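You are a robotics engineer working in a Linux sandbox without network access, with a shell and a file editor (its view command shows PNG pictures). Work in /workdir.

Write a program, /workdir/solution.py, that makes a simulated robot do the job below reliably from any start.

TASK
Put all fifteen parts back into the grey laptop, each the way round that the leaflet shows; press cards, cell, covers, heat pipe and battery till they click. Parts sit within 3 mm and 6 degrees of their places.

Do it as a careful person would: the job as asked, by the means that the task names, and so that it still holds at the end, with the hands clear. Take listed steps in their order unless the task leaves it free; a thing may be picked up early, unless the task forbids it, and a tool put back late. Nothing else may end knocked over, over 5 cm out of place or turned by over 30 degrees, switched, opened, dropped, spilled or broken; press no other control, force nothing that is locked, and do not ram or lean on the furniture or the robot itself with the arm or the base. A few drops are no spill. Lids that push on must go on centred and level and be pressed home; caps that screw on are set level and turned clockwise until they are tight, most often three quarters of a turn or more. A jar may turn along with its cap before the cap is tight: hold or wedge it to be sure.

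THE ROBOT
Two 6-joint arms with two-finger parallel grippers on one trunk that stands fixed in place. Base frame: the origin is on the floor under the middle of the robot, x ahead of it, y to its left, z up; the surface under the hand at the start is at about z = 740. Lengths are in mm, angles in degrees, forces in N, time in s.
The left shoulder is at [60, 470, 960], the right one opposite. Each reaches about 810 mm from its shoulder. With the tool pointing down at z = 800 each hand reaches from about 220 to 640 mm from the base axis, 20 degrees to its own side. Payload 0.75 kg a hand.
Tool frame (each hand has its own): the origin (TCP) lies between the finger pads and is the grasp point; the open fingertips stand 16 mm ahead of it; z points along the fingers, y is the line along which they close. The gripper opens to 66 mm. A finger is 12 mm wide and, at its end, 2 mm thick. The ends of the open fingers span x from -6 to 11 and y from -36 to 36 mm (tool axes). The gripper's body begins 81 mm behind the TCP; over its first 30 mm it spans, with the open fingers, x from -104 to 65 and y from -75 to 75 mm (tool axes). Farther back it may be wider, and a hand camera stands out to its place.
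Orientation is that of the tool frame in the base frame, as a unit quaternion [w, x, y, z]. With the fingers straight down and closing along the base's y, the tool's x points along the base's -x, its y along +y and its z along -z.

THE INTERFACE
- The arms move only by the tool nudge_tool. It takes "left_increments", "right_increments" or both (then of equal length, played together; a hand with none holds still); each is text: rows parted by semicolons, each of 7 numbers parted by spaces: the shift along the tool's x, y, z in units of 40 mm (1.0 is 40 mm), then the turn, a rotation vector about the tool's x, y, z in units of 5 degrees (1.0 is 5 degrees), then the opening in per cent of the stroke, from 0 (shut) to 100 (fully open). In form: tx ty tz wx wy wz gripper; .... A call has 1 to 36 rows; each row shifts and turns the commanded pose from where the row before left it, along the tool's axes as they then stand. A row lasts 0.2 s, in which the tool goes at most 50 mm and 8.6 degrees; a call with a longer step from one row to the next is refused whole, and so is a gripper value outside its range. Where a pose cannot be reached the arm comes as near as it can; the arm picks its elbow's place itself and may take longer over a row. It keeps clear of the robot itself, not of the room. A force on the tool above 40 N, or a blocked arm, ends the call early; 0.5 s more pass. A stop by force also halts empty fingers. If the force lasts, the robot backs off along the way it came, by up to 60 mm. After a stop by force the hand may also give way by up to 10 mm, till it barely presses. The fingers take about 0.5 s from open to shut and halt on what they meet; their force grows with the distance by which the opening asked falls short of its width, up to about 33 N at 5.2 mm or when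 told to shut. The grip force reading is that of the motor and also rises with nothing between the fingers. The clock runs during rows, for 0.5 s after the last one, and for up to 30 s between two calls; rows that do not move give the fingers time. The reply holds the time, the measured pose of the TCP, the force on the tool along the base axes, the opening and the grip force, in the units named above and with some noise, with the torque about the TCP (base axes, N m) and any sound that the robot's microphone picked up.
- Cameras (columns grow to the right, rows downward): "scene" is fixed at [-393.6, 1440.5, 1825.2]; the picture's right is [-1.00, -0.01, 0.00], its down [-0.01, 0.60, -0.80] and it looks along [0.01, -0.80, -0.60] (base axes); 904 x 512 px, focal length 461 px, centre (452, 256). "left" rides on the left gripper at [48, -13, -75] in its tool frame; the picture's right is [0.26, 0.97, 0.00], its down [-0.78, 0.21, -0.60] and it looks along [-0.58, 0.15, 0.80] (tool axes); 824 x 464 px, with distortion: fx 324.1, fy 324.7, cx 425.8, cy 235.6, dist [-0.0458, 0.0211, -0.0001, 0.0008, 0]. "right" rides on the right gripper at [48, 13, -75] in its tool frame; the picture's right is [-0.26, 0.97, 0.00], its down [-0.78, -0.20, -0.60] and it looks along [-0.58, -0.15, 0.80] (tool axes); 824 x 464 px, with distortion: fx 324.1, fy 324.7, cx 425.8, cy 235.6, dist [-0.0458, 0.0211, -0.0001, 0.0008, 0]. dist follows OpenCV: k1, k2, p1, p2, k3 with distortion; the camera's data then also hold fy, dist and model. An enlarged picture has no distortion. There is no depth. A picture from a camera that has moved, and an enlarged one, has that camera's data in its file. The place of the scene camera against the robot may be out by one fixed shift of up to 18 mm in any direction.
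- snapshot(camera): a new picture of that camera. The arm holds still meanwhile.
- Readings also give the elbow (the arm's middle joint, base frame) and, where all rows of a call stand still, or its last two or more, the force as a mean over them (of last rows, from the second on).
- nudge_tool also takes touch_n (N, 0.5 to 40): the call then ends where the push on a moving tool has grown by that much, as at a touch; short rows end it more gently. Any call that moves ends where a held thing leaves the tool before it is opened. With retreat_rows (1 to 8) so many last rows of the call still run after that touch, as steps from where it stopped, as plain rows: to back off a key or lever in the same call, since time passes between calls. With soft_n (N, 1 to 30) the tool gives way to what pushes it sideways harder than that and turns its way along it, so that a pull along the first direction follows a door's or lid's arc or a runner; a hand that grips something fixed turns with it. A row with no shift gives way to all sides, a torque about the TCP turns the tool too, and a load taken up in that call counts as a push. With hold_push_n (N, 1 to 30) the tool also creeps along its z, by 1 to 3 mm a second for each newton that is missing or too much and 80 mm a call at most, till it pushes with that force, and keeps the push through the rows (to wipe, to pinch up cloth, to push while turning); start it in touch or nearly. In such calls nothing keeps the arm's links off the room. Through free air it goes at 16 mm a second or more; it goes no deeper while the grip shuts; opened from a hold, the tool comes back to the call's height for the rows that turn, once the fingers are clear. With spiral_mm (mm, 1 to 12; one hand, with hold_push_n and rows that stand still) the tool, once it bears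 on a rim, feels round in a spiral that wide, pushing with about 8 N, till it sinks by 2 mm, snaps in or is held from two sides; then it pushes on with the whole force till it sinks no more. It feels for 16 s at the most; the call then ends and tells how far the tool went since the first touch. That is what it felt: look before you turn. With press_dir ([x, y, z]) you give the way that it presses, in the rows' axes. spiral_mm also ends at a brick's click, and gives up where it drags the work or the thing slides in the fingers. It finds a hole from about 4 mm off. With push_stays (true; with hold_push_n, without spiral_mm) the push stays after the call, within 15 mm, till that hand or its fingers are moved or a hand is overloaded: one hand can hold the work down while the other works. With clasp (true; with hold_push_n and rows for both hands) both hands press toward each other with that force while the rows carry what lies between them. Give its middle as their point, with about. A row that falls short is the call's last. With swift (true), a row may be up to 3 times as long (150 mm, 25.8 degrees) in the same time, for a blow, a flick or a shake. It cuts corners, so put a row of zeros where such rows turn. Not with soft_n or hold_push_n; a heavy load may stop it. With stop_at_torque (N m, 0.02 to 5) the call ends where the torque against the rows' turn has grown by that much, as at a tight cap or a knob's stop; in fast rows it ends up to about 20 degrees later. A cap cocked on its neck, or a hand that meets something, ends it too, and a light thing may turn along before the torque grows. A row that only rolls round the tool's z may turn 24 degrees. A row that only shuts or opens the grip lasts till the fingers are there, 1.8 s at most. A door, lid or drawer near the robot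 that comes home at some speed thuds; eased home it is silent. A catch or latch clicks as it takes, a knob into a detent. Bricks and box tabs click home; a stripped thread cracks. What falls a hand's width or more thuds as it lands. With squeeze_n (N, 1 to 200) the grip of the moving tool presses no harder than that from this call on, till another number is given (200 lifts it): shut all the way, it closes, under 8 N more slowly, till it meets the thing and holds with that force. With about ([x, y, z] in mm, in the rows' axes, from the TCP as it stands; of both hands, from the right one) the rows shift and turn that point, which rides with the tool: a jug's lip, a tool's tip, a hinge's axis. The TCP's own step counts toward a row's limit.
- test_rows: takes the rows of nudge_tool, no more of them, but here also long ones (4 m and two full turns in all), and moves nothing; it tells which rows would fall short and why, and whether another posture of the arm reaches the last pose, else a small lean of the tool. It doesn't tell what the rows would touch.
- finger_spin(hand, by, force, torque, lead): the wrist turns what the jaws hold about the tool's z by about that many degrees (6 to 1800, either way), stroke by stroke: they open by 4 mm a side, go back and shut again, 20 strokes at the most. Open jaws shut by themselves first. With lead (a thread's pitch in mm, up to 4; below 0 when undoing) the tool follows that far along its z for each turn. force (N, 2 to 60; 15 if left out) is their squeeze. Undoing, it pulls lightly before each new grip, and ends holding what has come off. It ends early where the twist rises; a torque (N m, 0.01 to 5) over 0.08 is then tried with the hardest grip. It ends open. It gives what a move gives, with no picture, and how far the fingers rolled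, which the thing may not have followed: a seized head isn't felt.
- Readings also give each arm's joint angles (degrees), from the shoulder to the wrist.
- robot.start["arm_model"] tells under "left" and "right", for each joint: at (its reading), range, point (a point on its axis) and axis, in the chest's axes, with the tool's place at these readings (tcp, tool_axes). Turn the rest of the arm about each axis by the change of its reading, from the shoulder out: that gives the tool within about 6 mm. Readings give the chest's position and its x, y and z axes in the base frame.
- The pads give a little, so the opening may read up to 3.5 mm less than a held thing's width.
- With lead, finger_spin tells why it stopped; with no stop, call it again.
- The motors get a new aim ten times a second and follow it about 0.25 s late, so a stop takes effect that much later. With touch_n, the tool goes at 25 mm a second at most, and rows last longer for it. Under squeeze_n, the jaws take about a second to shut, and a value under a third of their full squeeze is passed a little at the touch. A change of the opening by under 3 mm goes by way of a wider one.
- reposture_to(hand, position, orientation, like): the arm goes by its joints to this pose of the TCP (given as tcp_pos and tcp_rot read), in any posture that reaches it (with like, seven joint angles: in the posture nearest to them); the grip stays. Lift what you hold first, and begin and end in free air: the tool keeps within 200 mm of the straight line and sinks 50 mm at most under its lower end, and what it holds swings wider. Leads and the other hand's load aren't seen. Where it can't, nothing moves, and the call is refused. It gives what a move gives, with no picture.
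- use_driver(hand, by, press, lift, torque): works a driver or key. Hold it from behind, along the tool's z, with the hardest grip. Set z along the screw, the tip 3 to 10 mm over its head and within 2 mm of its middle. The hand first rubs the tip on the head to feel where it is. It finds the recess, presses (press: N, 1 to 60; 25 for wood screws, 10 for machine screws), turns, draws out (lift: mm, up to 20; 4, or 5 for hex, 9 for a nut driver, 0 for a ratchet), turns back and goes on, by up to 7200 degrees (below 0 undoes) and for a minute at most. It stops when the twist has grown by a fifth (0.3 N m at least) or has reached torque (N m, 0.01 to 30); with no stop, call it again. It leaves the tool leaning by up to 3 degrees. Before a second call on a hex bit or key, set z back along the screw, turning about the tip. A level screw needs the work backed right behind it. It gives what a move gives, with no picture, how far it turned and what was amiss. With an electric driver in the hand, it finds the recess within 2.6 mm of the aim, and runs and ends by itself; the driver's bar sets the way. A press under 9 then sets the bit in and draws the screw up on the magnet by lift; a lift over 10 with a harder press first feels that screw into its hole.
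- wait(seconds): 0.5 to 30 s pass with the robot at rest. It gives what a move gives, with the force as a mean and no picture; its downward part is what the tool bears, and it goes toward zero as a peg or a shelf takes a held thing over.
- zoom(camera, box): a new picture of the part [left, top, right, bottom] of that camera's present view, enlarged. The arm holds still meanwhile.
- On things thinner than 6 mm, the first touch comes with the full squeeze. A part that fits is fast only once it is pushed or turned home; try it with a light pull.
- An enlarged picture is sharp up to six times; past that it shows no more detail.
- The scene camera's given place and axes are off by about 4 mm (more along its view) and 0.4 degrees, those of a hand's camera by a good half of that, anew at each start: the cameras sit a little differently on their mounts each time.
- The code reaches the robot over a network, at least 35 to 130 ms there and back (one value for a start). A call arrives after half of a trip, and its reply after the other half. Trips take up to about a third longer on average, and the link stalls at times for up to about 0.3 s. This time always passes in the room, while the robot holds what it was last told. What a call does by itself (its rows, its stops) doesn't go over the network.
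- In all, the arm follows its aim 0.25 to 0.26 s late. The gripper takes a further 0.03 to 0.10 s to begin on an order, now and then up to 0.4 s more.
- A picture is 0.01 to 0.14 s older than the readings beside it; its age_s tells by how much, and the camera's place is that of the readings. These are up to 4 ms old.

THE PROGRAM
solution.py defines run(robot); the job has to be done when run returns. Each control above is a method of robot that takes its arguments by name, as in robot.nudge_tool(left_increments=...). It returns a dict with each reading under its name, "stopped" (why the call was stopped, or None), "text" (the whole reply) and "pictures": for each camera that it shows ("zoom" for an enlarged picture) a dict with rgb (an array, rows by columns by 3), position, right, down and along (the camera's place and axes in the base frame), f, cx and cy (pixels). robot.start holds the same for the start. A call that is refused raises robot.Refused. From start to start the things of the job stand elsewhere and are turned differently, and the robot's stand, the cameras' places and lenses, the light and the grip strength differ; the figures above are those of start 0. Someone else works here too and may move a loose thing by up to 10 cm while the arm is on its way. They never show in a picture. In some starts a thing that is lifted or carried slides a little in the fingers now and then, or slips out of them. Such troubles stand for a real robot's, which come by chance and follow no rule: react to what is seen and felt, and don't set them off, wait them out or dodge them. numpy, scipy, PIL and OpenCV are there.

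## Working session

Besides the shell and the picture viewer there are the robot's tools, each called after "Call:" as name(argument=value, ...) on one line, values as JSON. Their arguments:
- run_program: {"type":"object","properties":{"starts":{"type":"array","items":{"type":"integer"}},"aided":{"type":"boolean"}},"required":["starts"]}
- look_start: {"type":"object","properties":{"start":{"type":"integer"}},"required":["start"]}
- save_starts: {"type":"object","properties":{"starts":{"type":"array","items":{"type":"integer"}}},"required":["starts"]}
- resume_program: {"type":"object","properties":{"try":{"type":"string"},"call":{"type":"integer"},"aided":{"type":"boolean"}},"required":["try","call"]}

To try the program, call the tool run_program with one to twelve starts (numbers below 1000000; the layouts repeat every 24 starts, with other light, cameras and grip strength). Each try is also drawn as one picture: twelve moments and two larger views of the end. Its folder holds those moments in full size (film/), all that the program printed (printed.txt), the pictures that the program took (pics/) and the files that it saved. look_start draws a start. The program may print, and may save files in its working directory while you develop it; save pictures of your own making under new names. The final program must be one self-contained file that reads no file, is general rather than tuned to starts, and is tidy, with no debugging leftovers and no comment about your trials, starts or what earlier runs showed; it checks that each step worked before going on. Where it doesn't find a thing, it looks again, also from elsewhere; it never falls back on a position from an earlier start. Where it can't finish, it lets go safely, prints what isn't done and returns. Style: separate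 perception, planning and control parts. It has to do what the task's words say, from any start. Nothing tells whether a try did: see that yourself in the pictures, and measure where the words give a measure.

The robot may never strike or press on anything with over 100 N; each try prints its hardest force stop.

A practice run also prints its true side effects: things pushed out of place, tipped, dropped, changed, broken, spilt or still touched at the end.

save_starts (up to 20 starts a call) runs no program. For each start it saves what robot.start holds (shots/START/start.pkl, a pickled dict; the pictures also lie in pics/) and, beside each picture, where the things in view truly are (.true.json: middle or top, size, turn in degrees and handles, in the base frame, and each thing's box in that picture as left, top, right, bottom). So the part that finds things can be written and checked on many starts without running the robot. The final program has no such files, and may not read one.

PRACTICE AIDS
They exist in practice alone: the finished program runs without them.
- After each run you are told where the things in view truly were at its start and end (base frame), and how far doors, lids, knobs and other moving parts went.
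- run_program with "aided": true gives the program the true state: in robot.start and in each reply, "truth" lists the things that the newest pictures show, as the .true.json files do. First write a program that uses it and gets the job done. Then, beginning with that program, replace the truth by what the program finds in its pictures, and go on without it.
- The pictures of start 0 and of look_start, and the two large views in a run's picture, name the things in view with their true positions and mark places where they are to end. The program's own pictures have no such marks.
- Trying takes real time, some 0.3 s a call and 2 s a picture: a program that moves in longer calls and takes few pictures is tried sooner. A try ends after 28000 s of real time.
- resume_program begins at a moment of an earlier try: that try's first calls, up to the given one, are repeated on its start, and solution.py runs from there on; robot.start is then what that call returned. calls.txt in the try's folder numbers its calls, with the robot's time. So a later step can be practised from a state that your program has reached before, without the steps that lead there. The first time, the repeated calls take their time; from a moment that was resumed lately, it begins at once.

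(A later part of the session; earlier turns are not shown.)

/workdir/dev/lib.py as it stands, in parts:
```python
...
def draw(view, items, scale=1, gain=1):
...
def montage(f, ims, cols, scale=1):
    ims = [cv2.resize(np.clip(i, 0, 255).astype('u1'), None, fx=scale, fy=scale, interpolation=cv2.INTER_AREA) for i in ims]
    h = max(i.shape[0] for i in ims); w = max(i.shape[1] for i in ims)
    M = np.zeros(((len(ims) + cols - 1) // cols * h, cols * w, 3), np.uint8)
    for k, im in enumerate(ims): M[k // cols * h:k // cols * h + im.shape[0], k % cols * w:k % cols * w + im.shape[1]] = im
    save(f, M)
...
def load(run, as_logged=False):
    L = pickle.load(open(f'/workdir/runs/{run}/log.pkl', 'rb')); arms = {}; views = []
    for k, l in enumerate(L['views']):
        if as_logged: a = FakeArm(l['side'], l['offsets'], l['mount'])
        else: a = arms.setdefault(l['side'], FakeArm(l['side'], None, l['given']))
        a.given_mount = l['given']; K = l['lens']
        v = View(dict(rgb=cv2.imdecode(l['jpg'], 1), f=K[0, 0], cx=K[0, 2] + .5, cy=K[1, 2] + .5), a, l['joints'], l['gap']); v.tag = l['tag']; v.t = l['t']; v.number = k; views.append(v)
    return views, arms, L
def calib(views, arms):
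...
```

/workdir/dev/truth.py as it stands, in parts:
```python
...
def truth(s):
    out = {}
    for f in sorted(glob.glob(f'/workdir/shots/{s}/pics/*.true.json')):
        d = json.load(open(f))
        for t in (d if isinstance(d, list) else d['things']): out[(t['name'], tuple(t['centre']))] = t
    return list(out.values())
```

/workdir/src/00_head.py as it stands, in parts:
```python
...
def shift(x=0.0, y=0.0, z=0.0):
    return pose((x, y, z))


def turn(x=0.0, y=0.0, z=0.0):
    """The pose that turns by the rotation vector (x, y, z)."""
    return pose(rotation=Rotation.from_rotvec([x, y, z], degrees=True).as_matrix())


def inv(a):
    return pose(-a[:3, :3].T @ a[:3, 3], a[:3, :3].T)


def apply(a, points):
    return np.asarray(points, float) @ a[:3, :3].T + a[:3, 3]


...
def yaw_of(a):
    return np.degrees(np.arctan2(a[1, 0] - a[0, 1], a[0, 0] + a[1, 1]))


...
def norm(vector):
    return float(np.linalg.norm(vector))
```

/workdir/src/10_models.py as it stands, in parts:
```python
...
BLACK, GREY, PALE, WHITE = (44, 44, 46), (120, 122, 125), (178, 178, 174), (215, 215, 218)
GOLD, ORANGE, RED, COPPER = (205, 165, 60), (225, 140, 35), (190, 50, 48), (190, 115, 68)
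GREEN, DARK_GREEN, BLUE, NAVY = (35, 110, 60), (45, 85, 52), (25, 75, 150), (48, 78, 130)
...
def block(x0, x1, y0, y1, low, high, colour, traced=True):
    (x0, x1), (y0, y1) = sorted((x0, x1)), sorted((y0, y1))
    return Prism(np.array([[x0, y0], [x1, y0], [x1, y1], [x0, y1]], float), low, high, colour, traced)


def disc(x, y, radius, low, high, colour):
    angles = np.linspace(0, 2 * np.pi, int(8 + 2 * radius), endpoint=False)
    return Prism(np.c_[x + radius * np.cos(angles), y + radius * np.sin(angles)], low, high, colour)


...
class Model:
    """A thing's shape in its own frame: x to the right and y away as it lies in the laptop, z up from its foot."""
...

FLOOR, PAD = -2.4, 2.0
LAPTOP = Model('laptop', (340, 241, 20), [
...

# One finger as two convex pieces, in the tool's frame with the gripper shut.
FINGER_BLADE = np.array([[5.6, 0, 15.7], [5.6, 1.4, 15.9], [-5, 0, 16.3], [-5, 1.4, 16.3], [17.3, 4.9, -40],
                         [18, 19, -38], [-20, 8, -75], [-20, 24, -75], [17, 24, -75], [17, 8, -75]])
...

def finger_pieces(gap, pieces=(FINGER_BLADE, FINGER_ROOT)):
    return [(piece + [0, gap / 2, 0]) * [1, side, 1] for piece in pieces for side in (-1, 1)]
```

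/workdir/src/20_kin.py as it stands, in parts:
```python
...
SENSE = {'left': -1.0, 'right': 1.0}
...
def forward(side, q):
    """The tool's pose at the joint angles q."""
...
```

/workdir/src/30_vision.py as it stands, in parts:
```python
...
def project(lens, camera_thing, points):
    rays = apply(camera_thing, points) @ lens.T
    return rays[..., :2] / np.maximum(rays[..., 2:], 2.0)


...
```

```bash
cd /workdir; cat src/35_calib.py src/50_plan.py src/60_control.py dev/hook.py dev/x1.py dev/lib.py dev/refine.py dev/mk.sh
```

```text
# ---------------------------------------------------------------- perception: calibration

def finger_edges(lens, mount, gap, size):
    """The outline of both fingers near their tips, which stands dark against whatever lies behind."""
    points, normals = [], []
    for blade in finger_pieces(gap, [FINGER_BLADE]):
        pixels = project(lens, inv(mount), blade)
        hull = cv2.convexHull(pixels.astype(np.float32), returnPoints=False)[:, 0]
        for a, b in zip(hull, np.roll(hull, -1)):
            along = pixels[b] - pixels[a]
            line = np.linspace(blade[a], blade[b], int(norm(blade[b] - blade[a]) * 2) + 2)[1:-1]
            points += [point for point in line if point[2] > -15]
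            normals += [np.array([along[1], -along[0]]) / norm(along)] * (len(points) - len(normals))
    points, normals = np.array(points), np.array(normals)
    pixels = project(lens, inv(mount), points)
    inside = ((pixels > 8) & (pixels < np.array(size) - 8)).all(1)
    return Edges(points[inside], pixels[inside], normals[inside], -np.ones((inside.sum(), 3)), np.ones(inside.sum()))


def calibrate_mount(arm, views):
    """Find where the camera truly sits, from the fingers in pictures that share one framing."""
    image, lens, gap = np.mean([view.image for view in views], axis=0), views[0].lens, views[0].gap
    size, logs = image.shape[1::-1], np.log(image.mean(2) + 10)
    edges = finger_edges(lens, arm.mount, gap, size)

    def contrast(mount):
        pixels = project(lens, inv(mount), edges.points)
        sides = sample(logs, pixels[:, None] + np.array([-3, 3])[:, None] * edges.normals[:, None], beyond=np.nan)
        return np.nansum(np.minimum(sides[:, 1] - sides[:, 0], 0.5))

    trials = itertools.product(np.arange(-9, 9.1, 0.75), np.arange(-9, 9.1, 0.75), (-6, -3, 0, 3, 6))
    guess = mount = max((arm.mount @ shift(*by) for by in trials), key=contrast)
    for reach in (8, 6, 4, 3, 2, 2):
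        edges = finger_edges(lens, mount, gap, size)
        offsets, found = measure_edges(image, edges, reach)
        targets = edges.pixels + np.where(found, offsets, 1e3)[:, None] * edges.normals
        mount = inv(align(lens, inv(mount), edges, targets, reach / 2, inv(guess), np.array([5, 5, 5, 0.1, 0.1, 0.1])))
    arm.mount = mount
    return found.mean()


def calibrate_joints(arms, sightings, world_laptop):
    """Fit the arms' joint offsets and the laptop's pose to (view, camera_laptop) pairs.

    Returns the pose and, for each pair, by how many mm it disagrees.
    """
    marks = np.array([[x, y, 0] for x in (-120, 120) for y in (-80, 80)])
    spread = np.r_[np.tile([1.0, 1.0, 1.0, 3.0, 3.0, 3.0], len(arms)), 50, 50, 3, 10]

    def unpack(values):
        return dict(zip(arms, values[:-4].reshape(-1, 6))), world_laptop @ shift(*values[-4:-1]) @ turn(z=values[-1])

    def misses(values):
        offsets, laptop = unpack(values)
        return np.array([apply(forward(view.arm.side, view.joints + offsets[view.arm]) @ view.arm.mount @ seen, marks)
                         - apply(laptop, marks) for view, seen in sightings])

    best = least_squares(lambda values: np.r_[misses(values).ravel() / 1.2, values / spread],
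                         np.zeros(len(spread)), loss='soft_l1').x
    offsets, laptop = unpack(best)
    for arm in arms:
        arm.offsets = offsets[arm]
    return laptop, np.linalg.norm(misses(best), axis=2).mean(1)

# ---------------------------------------------------------------- planning: postures and paths

TABLE = 740.0
PLATFORM_FRONT, PLATFORM_FOOT, PLATFORM_TOP, BASE_RADIUS = 175.0, 785.0, 835.0, 105.0
# Points on the gripper's body, the block opposite its camera, the camera and the wrist, in the tool's frame.
GRIPPER = np.array([[x, y, z] for xs, ys, zs in (((-35, 30), (-75, 75), (-81, -111)), ((-104,), (-24, 24), (-81, -125)),
                                                 ((70,), (-38, 38), (-72, -125)), ((-45, 45), (-45, 45), (-200,)))
                    for x in xs for y in ys for z in zs], float)


def posture(side, tool):
    """The joint angles for a pose of the tool, or None where the arm cannot take it or meets the robot."""
    q = inverse(side, tool)
    if q is None or (q < LOWEST_JOINTS).any() or (q > HIGHEST_JOINTS).any():
        return None
    points = apply(tool, GRIPPER)
    by_platform = (points[:, 0] < PLATFORM_FRONT + 12) & (points[:, 2] < PLATFORM_TOP + 15)
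    by_base = np.linalg.norm(points[:, :2] - SHOULDER[side][:2], axis=1) < BASE_RADIUS
    return None if by_platform.any() or by_base.any() else q


def bearing(side, point):
    """The direction from an arm's shoulder to a point."""
    return math.degrees(math.atan2(point[1] - SHOULDER[side][1], point[0] - SHOULDER[side][0]))


def viewpoint(side, mount, target, distance, heading):
    """A posture that shows target in the part of the picture above the fingers, from as steeply as it can."""
    upright = facing(heading, 16.0) @ shift(*-apply(mount, distance * np.array([0, -0.33, 0.94])))
    outward = bearing(side, target)
    for lean in (0, -10, 10, -20, 20, -30, -40):
        q = posture(side, shift(*target) @ turn(z=outward) @ turn(y=lean) @ turn(z=-outward) @ upright)
        if q is not None:
            return q
    return None


def spaced(side, start, end, step):
    """Joint angles from start (left out) to end, so close that the tool goes step mm at most between them."""
    for count in itertools.count(1):
        path = np.linspace(start, end, count + 1)
        tools = [forward(side, q) for q in path]
        moves = [inv(a) @ b for a, b in zip(tools, tools[1:])]
        if all(norm(move[:3, 3]) <= step and norm(rotvec(move)) <= step * 0.18 for move in moves):
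            return list(path[1:])

# ---------------------------------------------------------------- control

STROKE = 66.0
PLAY = np.array([0.3, 2.7, 0.55, 0.42, 0.5, 0.6])    # how far a joint's aim must swing back before it reverses
WIDE_FRAME = [190, 0, 660, 264]


class Arm:
    """One arm with its gripper and camera. Poses and joint angles are true ones: readings plus offsets."""

    def __init__(self, robot, side):
        self.robot, self.side = robot, side
        self.offsets = np.zeros(6)
        self.take_readings(robot.start)
        self.aim, self.opening = self.read.copy(), STROKE
        self.sag = np.array([0.05, -0.9, 0.5, 0.0, 0.0, 0.0])    # aim less reading in the middle of the play
        picture = robot.start['pictures'][side]
        self.lens = lens_matrix(picture)
        self.mount = self.given_mount = inv(forward(side, self.read)) @ camera_pose(picture)

    def take_readings(self, reply):
        rotation = Rotation.from_quat(reply[self.side + '_tcp_rot'], scalar_first=True).as_matrix()
        self.read = inverse(self.side, pose(reply[self.side + '_tcp_pos'], rotation))
        if self.read is None:
            self.read = np.delete(reply[self.side + '_joint angles'], 2)
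        self.gap, self.reply = reply[self.side + '_finger_gap'], reply

    @property
    def joints(self):
        return self.read + self.offsets

    @property
    def tool(self):
        return forward(self.side, self.joints)

    def look(self, frame=WIDE_FRAME):
        picture = self.robot.zoom(camera=self.side, box=frame)['pictures']['zoom']
        read = inverse(self.side, camera_pose(picture) @ inv(self.given_mount))
        self.read = self.read if read is None else read
        return View(picture, self, self.read, self.gap)

    def send(self, aims, rest=0):
        """Play aims for the joints as rows, and then some rows of rest."""
        steps = []
        for aim in aims:
            for q in spaced(self.side, self.aim, aim, 47.0):
                steps.append(inv(forward(self.side, self.aim)) @ forward(self.side, q))
                self.aim = q
        rows = [' '.join(f'{value:.5f}' for value in (*step[:3, 3] / 40, *rotvec(step) / 5, self.opening / STROKE * 100))
                for step in steps + [np.eye(4)] * rest]
        for first in range(0, len(rows), 36):
            reply = self.robot.nudge_tool(**{self.side + '_increments': ';'.join(rows[first:first + 36])})
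            self.take_readings(reply)
            if reply['stopped']:
                raise Trouble(reply['stopped'])

    def follow(self, path, rest=0, moving=np.ones(6, bool)):
        """Go through a list of joint angles, leading each joint by its friction; the others keep their aims."""
        aims, last, way = [], self.joints, np.zeros(6)
        for q in path:
            way = np.where(np.abs(q - last) > 0.02, np.sign(q - last), way)
            aims.append(np.where(moving, q - self.offsets + self.sag + way * PLAY / 2, self.aim))
            last = q
        self.send(aims, rest)
        self.sag = np.where(moving & (way != 0), self.aim - self.read - way * PLAY / 2, self.sag)

    def go(self, q, step=45.0, rest=1):
        self.follow(spaced(self.side, self.joints, q, step), rest)

    def set_opening(self, opening, rest=3):
        self.opening = float(np.clip(opening, 0, STROKE))
        self.send([], rest)

# ---- development only
import pickle, time
np.set_printoptions(suppress=True, precision=2, linewidth=200)
LOG = []
_look = Arm.look
def _logged_look(self, frame=WIDE_FRAME):
    v = _look(self, frame)
    v.number = len(LOG)
    LOG.append(dict(side=self.side, jpg=cv2.imencode('.png', v.image.astype('u1'))[1], lens=v.lens, joints=v.joints, gap=v.gap, offsets=self.offsets.copy(), mount=self.mount.copy(), given=self.given_mount, frame=list(frame), t=self.reply['time_s'], tag=TAG[0]))
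    return v
TAG = ['']
Arm.look = _logged_look
def dump(**extra): pickle.dump(dict(views=LOG, **extra), open('log.pkl', 'wb'))
def run(robot):
    arms = [Arm(robot, 'right'), Arm(robot, 'left')]
    t0 = time.time()
    lap = None; V = {}
    for arm in arms:
        s = -SENSE[arm.side]; views = V[arm] = []
        ys = (230, 390, 550)
        for y in ys:
            TAG[0] = 'sweep'
            arm.go(viewpoint(arm.side, arm.mount, [490, s * y, 750], 450, -s * 75)); views.append(arm.look())
    for arm in arms:
        s = -SENSE[arm.side]; views = V[arm]
        if arm.side == 'right':
            TAG[0] = 'first'
            arm.go(viewpoint(arm.side, arm.mount, [500, 40, 750], 450, 165)); v = arm.look(); views.append(v)
            C = candidates(v, LAPTOP, shift(520, 50, 750) @ turn(z=-90), (200, 200), 25, 3)
            S = max((fit(v, LAPTOP.prisms, c, (20, 20, 20, 5, 5, 5), 10) for c in C), key=lambda s: s.support)
            print('laptop', S.pose[:3, 3], S.support); lap = S.pose
        TAG[0] = 'calib'
        for u, d, h in ((0, 330, 180), (-s * 50, 260, 90), (-s * 50, 260, -90), (0, 300, -s * 40)):
            target = apply(lap, [u, -30, 0]); q = viewpoint(arm.side, arm.mount, target, d, bearing(arm.side, target) + h)
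            print(arm.side, q)
            if q is not None: arm.go(q); views.append(arm.look())
        arm.go(viewpoint(arm.side, arm.mount, [400, s * 470, 750], 350, -s * 75))
        print('mount', calibrate_mount(arm, views), (inv(arm.given_mount) @ arm.mount)[:3, 3], arm.reply['time_s'], time.time() - t0)
    dump()
import glob, pickle, sys, json, time
for _f in sorted(glob.glob('/workdir/src/*.py')): exec(compile(open(_f).read(), _f, 'exec'))
np.set_printoptions(suppress=True, precision=2, linewidth=220)
exec(open('/workdir/dev/truth.py').read())
def save(f, im): cv2.imwrite(f, np.ascontiguousarray(np.clip(im, 0, 255).astype('u1')[..., ::-1]))
def _m(p, R): return pose(p, Rotation.from_matrix(np.array(R).T).as_matrix())
CAM = {'left': _m([47.6, -13, -75], [[0.257, 0.966, 0], [-0.775, 0.206, -0.598], [-0.578, 0.153, 0.802]]), 'right': _m([47.6, 12.6, -74.8], [[-0.257, 0.966, 0], [-0.775, -0.206, -0.598], [-0.578, -0.153, 0.802]])}
class FakeArm:
    def __init__(s, side, offsets=None, mount=None): s.side = side; s.offsets = np.zeros(6) if offsets is None else np.array(offsets); s.mount = CAM[side] if mount is None else mount
def draw(view, items, scale=1, gain=1):
    "items: (prisms, pose[, covers])"
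    im = cv2.resize(np.clip(view.image * gain, 0, 255).astype('u1'), None, fx=scale, fy=scale, interpolation=cv2.INTER_CUBIC)
    for it in items:
        e = expected_edges(view, *it)
        if len(e.points) == 0: continue
        off, found = measure_edges(view.image, e, 2.0)
        for p, f in zip((e.pixels + 0.5) * scale - 0.5, found): cv2.circle(im, tuple((p * 16).astype(int)), 12, (0, 255, 0) if f else (255, 0, 255), -1, cv2.LINE_AA, 4)
    return im
def montage(f, ims, cols, scale=1):
    ims = [cv2.resize(np.clip(i, 0, 255).astype('u1'), None, fx=scale, fy=scale, interpolation=cv2.INTER_AREA) for i in ims]
    h = max(i.shape[0] for i in ims); w = max(i.shape[1] for i in ims)
    M = np.zeros(((len(ims) + cols - 1) // cols * h, cols * w, 3), np.uint8)
    for k, im in enumerate(ims): M[k // cols * h:k // cols * h + im.shape[0], k % cols * w:k % cols * w + im.shape[1]] = im
    save(f, M)
def text(im, s, y=16): cv2.putText(im, s, (3, y), 0, 0.55, (255, 255, 0), 2); return im
def load(run, as_logged=False):
    L = pickle.load(open(f'/workdir/runs/{run}/log.pkl', 'rb')); arms = {}; views = []
    for k, l in enumerate(L['views']):
        if as_logged: a = FakeArm(l['side'], l['offsets'], l['mount'])
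        else: a = arms.setdefault(l['side'], FakeArm(l['side'], None, l['given']))
        a.given_mount = l['given']; K = l['lens']
        v = View(dict(rgb=cv2.imdecode(l['jpg'], 1), f=K[0, 0], cx=K[0, 2] + .5, cy=K[1, 2] + .5), a, l['joints'], l['gap']); v.tag = l['tag']; v.t = l['t']; v.number = k; views.append(v)
    return views, arms, L
def calib(views, arms):
    for a in arms.values(): calibrate_mount(a, [v for v in views if v.arm is a and v.tag in ('sweep', 'first', 'calib')])
    for v in views: v.locate()
    S = []
    for v in views:
        if v.tag in ('first', 'calib'):
            C = candidates(v, LAPTOP, shift(520, 50, 750) @ turn(z=-90), (200, 200), 25, 3)
            s = max((fit(v, LAPTOP.prisms, c, (20, 20, 20, 5, 5, 5), 10) for c in C), key=lambda s: s.support)
            S.append((v, inv(v.camera) @ s.pose)); v.support = s.support; lap = s.pose
    lap, miss = calibrate_joints(list(arms.values()), S, shift(*lap[:2, 3], 750) @ turn(z=yaw_of(lap)))
    for v in views: v.locate()
    return lap, miss, S
NAMES = {'laptop touchpad': TOUCHPAD, 'laptop speaker': SPEAKER, 'cooling fan': FAN, 'green memory module': MEMORY, 'black drive card': DRIVE, 'white wireless card': WIRELESS, 'clock cell': CELL, 'red port board': PORT_BOARD, 'copper heat pipe': HEAT_PIPE, 'blue heat spreader': SPREADER, 'perforated shield': SHIELD, 'slim battery': BATTERY}
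def true_parts(s):
    return [(NAMES[t['name']], shift(t['centre'][0], t['centre'][1], t['centre'][2] - t['size'][2] / 2) @ turn(z=t['yaw']) @ shift(y=-7 if 'pipe' in t['name'] else 0), t) for t in truth(s % 24) if t['name'] in NAMES]
import inspect
_src = open('/workdir/src/30_vision.py').read(); _src = _src[_src.index('def expected_edges'):_src.index('def measure_edges')]
_src = _src.replace('def expected_edges', 'def edges_meta').replace("flank & (height > prism.low + 0.5)])", "flank & (height > prism.low + 0.5), side, share, height == prism.high])").replace("rows[shown, 7])", "rows[shown, 7]), rows[shown]")
exec(_src)
def refine(build, p0, sigma, data, rounds=(2.0, 1.5, 1.0, 0.7, 0.7), spread=(3, 3, 3, 1, 1, 2), shared=None, floor=1.5):
    """data: list of [view, pose, covers]; shared: group ids with one pose (cameras then get small corrections)"""
    p0 = np.array(p0, float); p = p0.copy(); sigma = np.broadcast_to(np.array(sigma, float), p.shape); guess = [d[1] for d in data]
    for mm in rounds:
        pr = build(p); H = np.diag(1 / sigma ** 2); g = (p0 - p) / sigma ** 2; back = []; allr = []
        prs = [build(p + 0.01 * e) for e in np.eye(len(p))]
        def pts(prisms, m):
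            out = np.zeros((len(m), 3))
            for k in np.unique(m[:, 6]).astype(int):
                s = m[:, 6] == k; o = prisms[k].outline; sd = m[s, 9].astype(int) % len(o); t = m[s, 10:11]
                out[s] = np.c_[o[sd] * (1 - t) + o[(sd + 1) % len(o)] * t, np.where(m[s, 11] > 0, prisms[k].high, prisms[k].low)]
            return out
        for d, G in zip(data, guess):
            v, T = d[:2]; sc = v.lens[0, 0] / abs((inv(v.camera) @ T)[2, 3]); reach = round(max(floor, mm * sc) * 2) / 2
            e, m = edges_meta(v, pr, T, *d[2:3])
            if len(m) < 10: back.append(None); continue
            off, f = measure_edges(v.image, e, reach); C = inv(v.camera) @ T
            rays = apply(C, e.points); sl = (e.normals * (v.lens[:2, 2] - e.pixels)).sum(1)
            pull = np.c_[e.normals * v.lens[0, 0], sl] / rays[:, 2:] @ C[:3, :3]; A = np.c_[pull, np.radians(np.cross(e.points, pull))]
            B = np.array([((pts(q, m) - e.points) * pull).sum(1) * 100 for q in prs]).T
            w = f / (1 + (off / (reach / 2)) ** 2) ** 2 / 1.0 * 0.3; S = np.array(spread, float); b = inv(T) @ G
            Haa = A.T @ (A * w[:, None]) + np.diag(1 / S ** 2); Hab = A.T @ (B * w[:, None]); ga = A.T @ (w * off) + np.r_[b[:3, 3], rotvec(b)] / S ** 2
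            H += B.T @ (B * w[:, None]) - Hab.T @ np.linalg.solve(Haa, Hab); g += B.T @ (w * off) - Hab.T @ np.linalg.solve(Haa, ga); back.append((Haa, Hab, ga)); allr.append(np.where(f, abs(off), 9))
        dp = np.linalg.solve(H, g); p = p + dp
        for d, b in zip(data, back):
            if b: s = np.linalg.solve(b[0], b[2] - b[1] @ dp); d[1] = d[1] @ shift(*s[:3]) @ turn(*s[3:])
    r = np.concatenate(allr); print('   median px', np.median(r).round(2), 'within 1px', (r < 1).mean().round(2), len(r))
    return p, np.sqrt(np.diag(np.linalg.inv(H)))
def refine_named(build, P, data, fixed=(), sig=1.0, **kw):
    keys = list(P); p, sd = refine(lambda x: build(dict(zip(keys, x))), [P[k] for k in keys], [0.003 if k in fixed else sig for k in keys], data, **kw)
    print('   ', ', '.join(f'{k}={x:.2f}({s:.2f})' for k, x, s in zip(keys, p, sd) if k not in fixed)); return dict(zip(keys, p))
#!/bin/bash
cd /workdir; cat src/*.py > solution.py; if [ -n "$1" ]; then cat dev/hook.py "$@" >> solution.py; fi; python -c "import ast;ast.parse(open('solution.py').read())" && wc -l solution.py
```

View /workdir/start0/pics/000_scene.png

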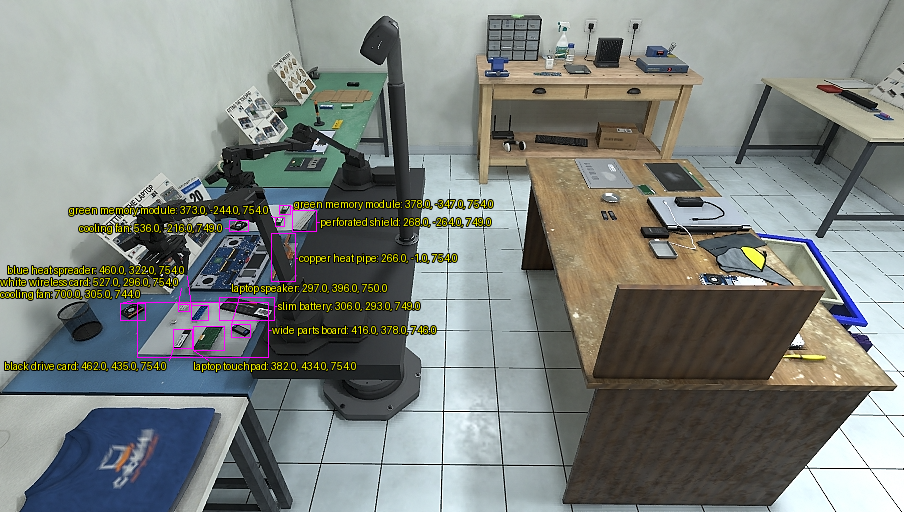

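```bash
cd /workdir; cat dev/truth.py; python -c "
exec(open('dev/lib.py').read())
for t in truth(0): print({k:v for k,v in t.items() if k!='box'})
"; ls runs runs/009_start0 runs/009_start0/pics | head -60; cat runs/009_start0/calls.txt | head -20
```

```text
import json, glob, numpy as np
def truth(s):
    out = {}
    for f in sorted(glob.glob(f'/workdir/shots/{s}/pics/*.true.json')):
        d = json.load(open(f))
        for t in (d if isinstance(d, list) else d['things']): out[(t['name'], tuple(t['centre']))] = t
    return list(out.values())
{'name': 'laptop touchpad', 'centre': [382.0, 434.0, 754.0], 'size': [96.0, 54.0, 4.0], 'yaw': -91.0, 'tilt': 0, 'foot_top_z': [752.0, 756.0]}
{'name': 'laptop speaker', 'centre': [297.0, 396.0, 750.0], 'size': [24.0, 62.0, 10.0], 'yaw': 62.0, 'tilt': 0, 'foot_top_z': [745.0, 755.0]}
{'name': 'laptop speaker', 'centre': [657.0, -291.0, 745.0], 'size': [24.0, 62.0, 10.0], 'yaw': -160.0, 'tilt': 0, 'foot_top_z': [740.0, 750.0]}
{'name': 'cooling fan', 'centre': [700.0, 305.0, 744.0], 'size': [54.0, 54.0, 9.0], 'yaw': 60.0, 'tilt': 0, 'foot_top_z': [740.0, 749.0]}
{'name': 'cooling fan', 'centre': [536.0, -216.0, 749.0], 'size': [54.0, 54.0, 9.0], 'yaw': -114.0, 'tilt': 0, 'foot_top_z': [745.0, 754.0]}
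{'name': 'green memory module', 'centre': [373.0, -244.0, 754.0], 'size': [70.0, 30.0, 4.0], 'yaw': -85.0, 'tilt': 0, 'foot_top_z': [752.0, 756.0]}
{'name': 'green memory module', 'centre': [378.0, -347.0, 754.0], 'size': [70.0, 30.0, 4.0], 'yaw': -89.0, 'tilt': 0, 'foot_top_z': [752.0, 756.0]}
{'name': 'black drive card', 'centre': [462.0, 435.0, 754.0], 'size': [80.0, 22.0, 4.0], 'yaw': -89.0, 'tilt': 0, 'foot_top_z': [752.0, 756.0]}
{'name': 'white wireless card', 'centre': [527.0, 296.0, 754.0], 'size': [30.0, 22.0, 4.0], 'yaw': -91.0, 'tilt': 0, 'foot_top_z': [752.0, 756.0]}
{'name': 'clock cell', 'centre': [528.0, 361.0, 754.0], 'size': [20.0, 20.0, 3.0], 'yaw': -91.0, 'tilt': 0, 'foot_top_z': [752.0, 755.0]}
{'name': 'red port board', 'centre': [533.0, -288.0, 756.0], 'size': [44.0, 30.0, 8.0], 'yaw': -84.0, 'tilt': 0, 'foot_top_z': [752.0, 760.0]}
{'name': 'copper heat pipe', 'centre': [266.0, -1.0, 754.0], 'size': [293.0, 52.0, 10.0], 'yaw': -86.0, 'tilt': 0, 'foot_top_z': [749.0, 759.0]}
{'name': 'blue heat spreader', 'centre': [460.0, 322.0, 754.0], 'size': [66.0, 22.0, 5.0], 'yaw': -93.0, 'tilt': 0, 'foot_top_z': [752.0, 757.0]}
{'name': 'perforated shield', 'centre': [268.0, -264.0, 749.0], 'size': [160.0, 40.0, 8.0], 'yaw': 80.0, 'tilt': 0, 'foot_top_z': [745.0, 753.0]}
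{'name': 'slim battery', 'centre': [306.0, 293.0, 749.0], 'size': [196.0, 56.0, 9.0], 'yaw': 164.0, 'tilt': 0, 'foot_top_z': [745.0, 754.0]}
{'name': 'wide parts board', 'centre': [416.0, 378.0, 746.0], 'size': [236.0, 320.0, 12.0], 'yaw': -91.0, 'tilt': 0, 'foot_top_z': [740.0, 752.0]}
runs:
003_start1
004_start0
005_start0
006_start0
007_start0
008_start0
009_start0
009_start13
009_start2
009_start4

runs/009_start0:
calls.txt
film
film.png
log.pkl
pics
printed.txt
solution.py

runs/009_start0/pics:
000_left.json
000_left.png
000_right.json
000_right.png
000_scene.json
000_scene.png
002_zoom.json
002_zoom.png
005_zoom.json
005_zoom.png
007_zoom.json
007_zoom.png
010_zoom.json
010_zoom.png
012_zoom.json
012_zoom.png
014_zoom.json
014_zoom.png
017_zoom.json
017_zoom.png
019_zoom.json
019_zoom.png
022_zoom.json
022_zoom.png
025_zoom.json
025_zoom.png
028_zoom.json
028_zoom.png
032_zoom.json
032_zoom.png
034_zoom.json
034_zoom.png
037_zoom.json
037_zoom.png
039_zoom.json
039_zoom.png
1 3.7 s nudge_tool
2 3.8 s zoom
3 5.5 s nudge_tool
4 5.6 s zoom
5 7.3 s nudge_tool
6 7.4 s zoom
7 11.2 s nudge_tool
8 11.3 s zoom
9 13.2 s nudge_tool
10 13.3 s zoom
11 15.0 s nudge_tool
12 15.1 s zoom
13 18.9 s nudge_tool
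14 19.0 s zoom
15 22.9 s nudge_tool
16 23.0 s zoom
17 26.5 s nudge_tool
18 26.6 s zoom
19 32.5 s nudge_tool
20 32.6 s zoom
```

```bash
cd /workdir; python - <<'E'
import re
s=open('src/10_models.py').read()
a=s.index('FLOOR, PAD ='); b=s.index('# One finger')
s=s[:a]+'''FLOOR, PAD = -2.3, 1.95
LAPTOP = Model('laptop', (340, 241, 20), [
    block(-165, 165, -112, 112, FLOOR, FLOOR, (190, 190, 200), traced=False),
    block(-167.1, 167.1, -32.7, 34.5, FLOOR, 0, NAVY), block(-86.6, 86.6, 30, 109.3, FLOOR, 0, NAVY),
    block(-48, 48, -97, -43, FLOOR, FLOOR + 0.1, (62, 62, 64)), block(-15, 15, -39.7, -33.7, FLOOR, 3.3, RED),
    block(-15, 15, 64, 90, 0, 0.5, (55, 135, 85)), block(-8.1, 8.1, 71.3, 82.6, 0.5, 1.1, (160, 162, 168)),
    block(-143, -66.6, -21.65, -9.7, 0, PAD, BLACK), block(-71.1, -66.75, -21.4, -9.9, PAD, PAD + 0.1, GOLD),
    block(33.3, 59.4, -21.65, -9.7, 0, PAD, BLACK), block(54.8, 59.1, -21.4, -9.9, PAD, PAD + 0.1, GOLD),
    disc(-14.1, -15.6, 8.15, 0, PAD, BLACK), block(122, 162, -19.6, 0.5, 0, PAD, BLACK),
    *[prism for s in (-1, 1) for prism in (
        disc(s * 121, 64.85, 18.9, FLOOR, FLOOR + 0.1, BLACK),
        block(s * 129, s * 145, -92, -52, FLOOR, FLOOR + 0.1, BLACK),
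        block(s * 62.4, s * 96.9, -92.2, -46.2, FLOOR, 2.6, GREY),
        block(s * 6.35, s * 72.3, 18.65, 38.7, 0, PAD, BLACK),
        block(s * 9.1, s * 69.5, 38.7, 42.7, PAD, PAD + 0.1, GOLD))]])

'''+s[b:]
open('src/10_models.py','w').write(s)
E
python - <<'E'
exec(open('/workdir/dev/lib.py').read())
D=pickle.load(open('/tmp/lapdata.pkl','rb')); print(type(D), len(D)); 
E
```

```text
<class 'list'> 56
```

```bash
cd /workdir; python - <<'E'
exec(open('/workdir/dev/lib.py').read())
views,arms,L=load('009_start0')
lap,miss,S=calib(views,arms)
print(lap[:3,3],miss)
ims=[draw(v,[(LAPTOP.prisms,v.camera@c)]) for v,c in S]
print(ims[0].shape)
montage('/tmp/a.png',ims[:6],2,0.9)
E
```

```text
[433.3   35.25 757.47] [1.19 1.37 2.12 2.36 1.57 2.33 2.23 1.84 3.69]
(460, 824, 3)
```

View /tmp/a.png

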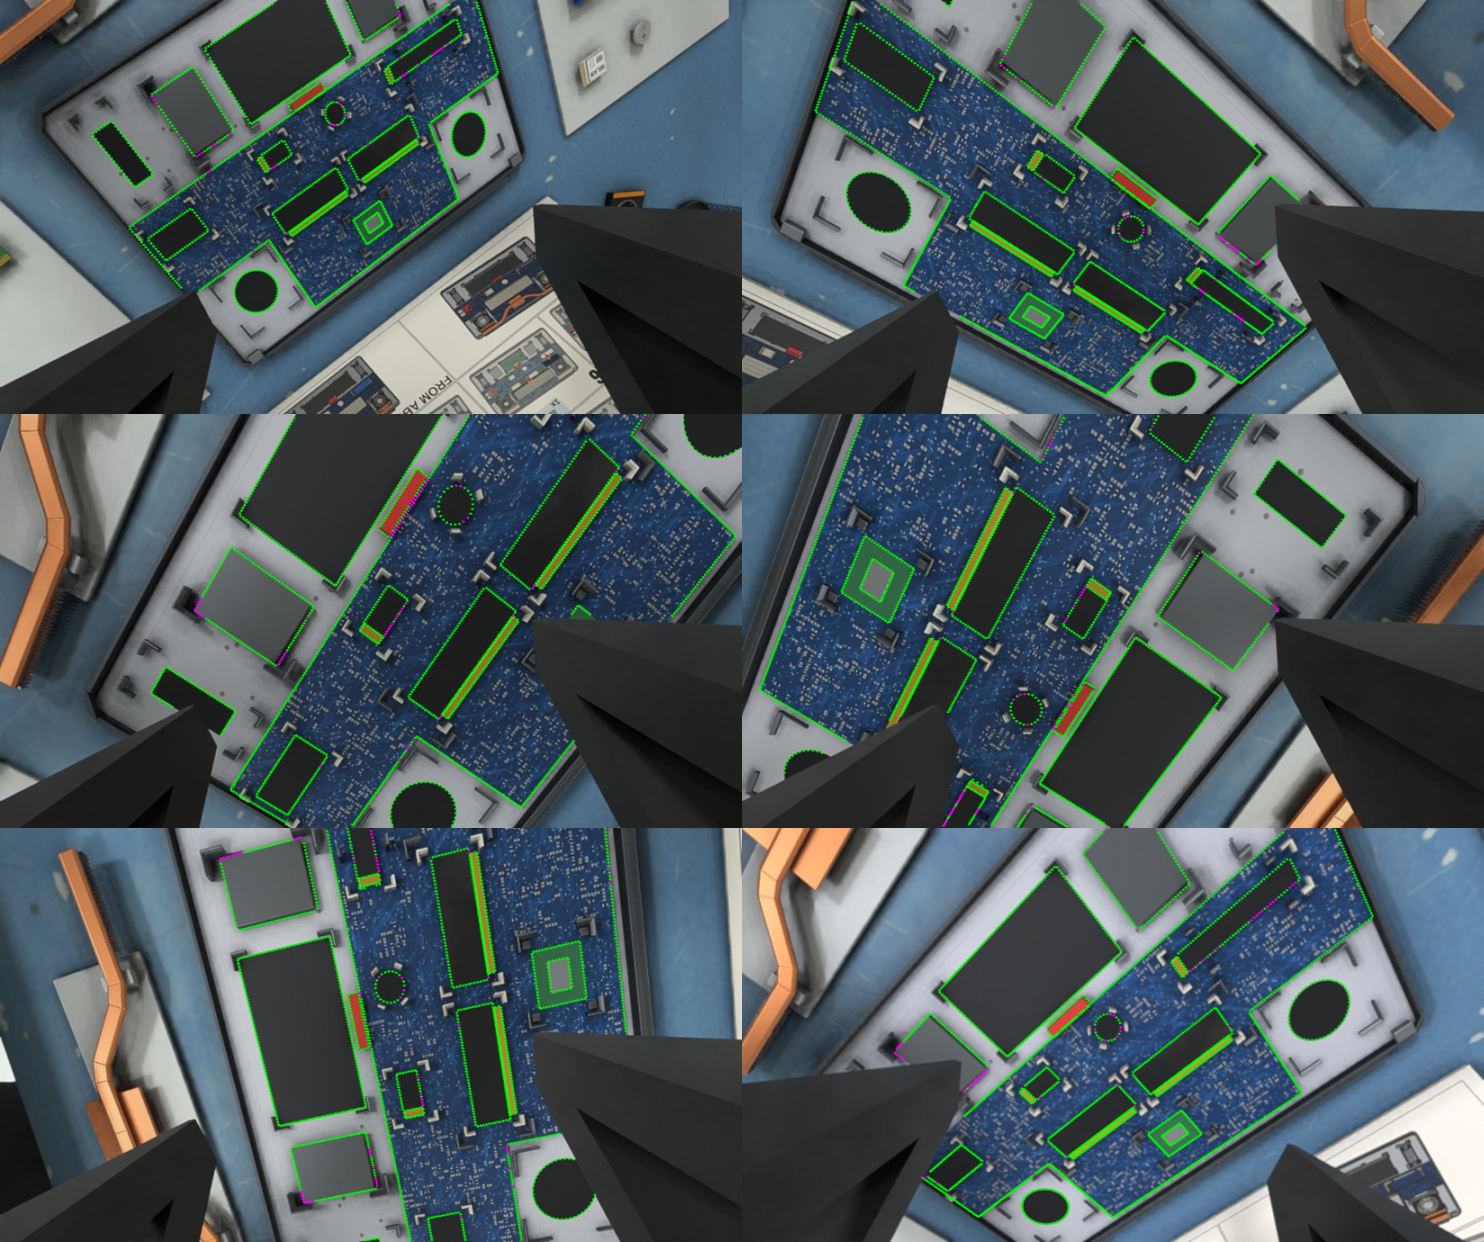

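```bash
cd /workdir; cat > /tmp/gb.py <<'E'
exec(open('/workdir/dev/lib.py').read())
D=[]
for s in (0,2,4,13):
    views,arms,L=load(f'009_start{s}')
    lap,miss,S=calib(views,arms)
    for a in arms.values(): print(s,a.side,(a.mount[:3,3]-a.given_mount[:3,3]),a.given_mount[:3,3],a.offsets)
    D.append((lap,arms,S))
marks=np.array([[x,y,0] for x in(-120,120) for y in(-80,80)])
def res(p,show=False):
    b=p[:3]; r=[]; k=4
    for lap,arms,S in D:
        T=shift(*lap[:2,3],750+p[3])@turn(z=yaw_of(lap))@shift(p[k],p[k+1])@turn(z=p[k+2]); k+=3
        for a in arms.values():
            o=p[k:k+6]; w=p[k+6:k+9]; t=p[k+9:k+12]; k+=12
            M=shift(*(b*[1,SENSE[a.side],1]+t))@a.mount@turn(*w)
            e=np.array([apply(forward(a.side,v.joints+o)@M@c,marks)-apply(T,marks) for v,c in S if v.arm is a])
            if show: print(a.side,o,w,t,np.linalg.norm(e,axis=2).mean(1))
            r+=[e.ravel()/1.0,o/[1,1,1,3,3,3],w/0.25,t/0.7]
        if show: print(T[:3,3],yaw_of(T))
    return np.concatenate(r+[[p[3]/0.5]])
R=least_squares(res,np.zeros(4+4*27),loss='soft_l1'); res(R.x,True); print('bias',R.x[:4], np.sqrt(np.diag(np.linalg.inv(R.jac.T@R.jac)))[:4])
E
python /tmp/gb.py
```

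```text
0 right [-6.55  0.85  2.29] [ 48.    12.1  -74.77] [ 0.57 -0.55 -1.37  0.96  3.04  3.11]
0 left [-1.91 -1.09  2.73] [ 48.25 -13.39 -75.27] [ 0.76 -1.52  0.84 -2.36  2.87 -3.72]
2 right [-3.34  0.37 -1.27] [ 48.27  12.8  -74.77] [-1.6   0.41 -2.53  1.66  3.99  1.63]
2 left [-3.69 -0.59 -2.03] [ 48.33 -12.69 -75.22] [-0.67  0.74 -3.26  2.98  1.35 -0.12]
4 right [-2.98  0.81  2.32] [ 48.09  12.02 -74.73] [ 0.59  0.52 -2.66  0.53  0.84 -0.64]
4 left [-3.99  1.07 -1.07] [ 47.8  -13.65 -75.35] [-1.68 -0.81  0.2   1.8   0.97 -0.68]
13 right [-2.9   1.01  0.95] [ 47.4   12.55 -74.81] [ 1.01 -0.41  0.16 -1.71 -1.04 -0.68]
13 left [-0.55  2.55  0.44] [ 47.05 -12.39 -75.23] [-0.09 -0.23 -0.62 -0.03  0.97  1.25]
right [-0.22 -0.14 -0.3   1.11  1.55  2.03] [-0.19 -0.21 -0.08] [-0.04 -0.26  0.14] [0.84 0.86 0.91 0.58 0.59]
left [ 0.6  -0.01  0.09 -2.57  1.77 -3.78] [-0.08 -0.01  0.06] [ 0.2  -0.46 -0.09] [0.38 0.32 0.26 0.49]
[439.75  31.61 750.28] -89.68654760651977
right [-1.39  0.16 -0.3   1.36  1.66  1.3 ] [ 0.13 -0.07 -0.03] [0.3  0.01 0.12] [1.03 0.52 0.62 0.33 0.2 ]
left [-0.61  0.22 -0.51  2.84 -1.09 -0.16] [0.08 0.17 0.11] [ 0.27 -0.01 -0.03] [0.5  0.49 0.5  0.24]
[546.63 -76.24 750.28] -90.91937431678056
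right [ 0.18  0.38 -0.75  0.44 -1.08 -1.21] [ 0.08 -0.14 -0.04] [ 0.05 -0.58  0.13] [0.93 0.18 0.42 0.43 0.43]
left [-1.2   0.26  0.1   1.38 -0.42 -0.17] [ 0.05 -0.07  0.01] [-0.09 -0.58 -0.04] [0.43 0.56 0.52 0.31]
[598.16  33.04 750.28] -89.84703595596126
right [ 0.78  0.55 -0.45 -1.62 -1.61 -1.11] [-0.16 -0.22 -0.17] [-0.16 -0.01 -0.12] [1.43 0.44 0.8  0.52 0.42]
left [-0.35 -0.18  0.41 -0.05 -0.5   0.92] [-0.06  0.18  0.1 ] [-0.71  0.15 -0.11] [0.65 0.14 0.63 0.5 ]
[548.25 133.23 750.28] -89.25809798759748
bias [ 3.78  0.46 -1.46  0.28] [0.43 0.38 0.84 0.55]
```

```bash
cd /workdir; python - <<'E'
s=open('src/10_models.py').read()
a=s.index('FINGER_BLADE ='); b=s.index('def finger_pieces')
s=s[:a]+'''FINGER_BLADE = np.array([[9.2, 0, 15.0], [9.2, 1.4, 15.2], [-1.4, 0, 15.6], [-1.4, 1.4, 15.6], [20.9, 4.9, -40.7],
                         [21.6, 19, -38.7], [-20, 8, -75], [-20, 24, -75], [20, 24, -75], [20, 8, -75]])
FINGER_ROOT = np.array([[x, y, z] for y in (6, 22.5) for x, z in
                        ((21, -41), (26.6, -45), (32.6, -51), (35, -59), (32.6, -67), (27.6, -77), (8, -77))])


'''+s[b:]
open('src/10_models.py','w').write(s)
E
python - <<'E'
exec(open('/workdir/dev/lib.py').read())
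ims=[]
for s in (0,2,4,13):
    views,arms,L=load(f'009_start{s}')
    lap,miss,S=calib(views,arms)
    print(lap[:3,3],yaw_of(lap),miss)
    for a in arms.values():
        print(a.mount[:3,3]-a.given_mount[:3,3], a.offsets)
        V=[v for v in views if v.arm is a]; im=np.mean([v.image for v in V],0); v=V[0]
        im=np.clip((im/255)**0.6*255,0,255).astype('u1').copy()
        for p in finger_pieces(v.gap):
            px=project(v.lens,inv(a.mount),p); cv2.polylines(im,[cv2.convexHull((px*16).astype('i4'))],True,(255,255,0),1,cv2.LINE_AA,4)
        ims.append(im[190:])
montage('/tmp/a.png',ims,2,1)
E
```

```text
[440.28  32.28 749.41] -90.08555951824644 [1.57 1.03 0.86 1.39 0.97 0.79 0.69 0.95 0.77]
[-2.95  0.86  1.58] [ 0.04 -0.32  0.08  0.71  1.15  2.7 ]
[ 1.69 -1.09  2.03] [ 0.46 -0.08  0.21 -2.53  1.69 -4.4 ]
[546.13 -76.72 752.34] -90.88871506623141 [1.34 0.3  0.91 1.02 0.85 0.57 0.95 0.45 0.57]
[ 0.27  0.38 -1.97] [-1.48  0.1  -0.74  1.52  2.29  1.24]
[-0.09 -0.6  -2.73] [-0.53  0.18 -0.99  2.78 -0.51  0.01]
[598.55  33.42 750.79] -90.16501564732575 [0.86 0.57 0.53 0.73 0.6  1.3  0.77 0.87 0.42]
[0.63 0.82 1.62] [ 0.24  0.48 -1.14  0.36 -0.73 -0.72]
[-0.9   0.76 -0.29] [-1.38 -0.01  0.09  1.57 -0.15 -0.89]
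[547.83 133.17 748.91] -89.36648902521698 [1.94 0.96 1.28 1.24 0.98 0.77 1.18 1.3  1.21]
[0.7  1.02 0.26] [ 0.95  0.31  0.08 -1.95 -1.9  -0.72]
[ 3.06  2.55 -0.26] [-0.18 -0.36  0.83 -0.29 -0.78  1.03]
```

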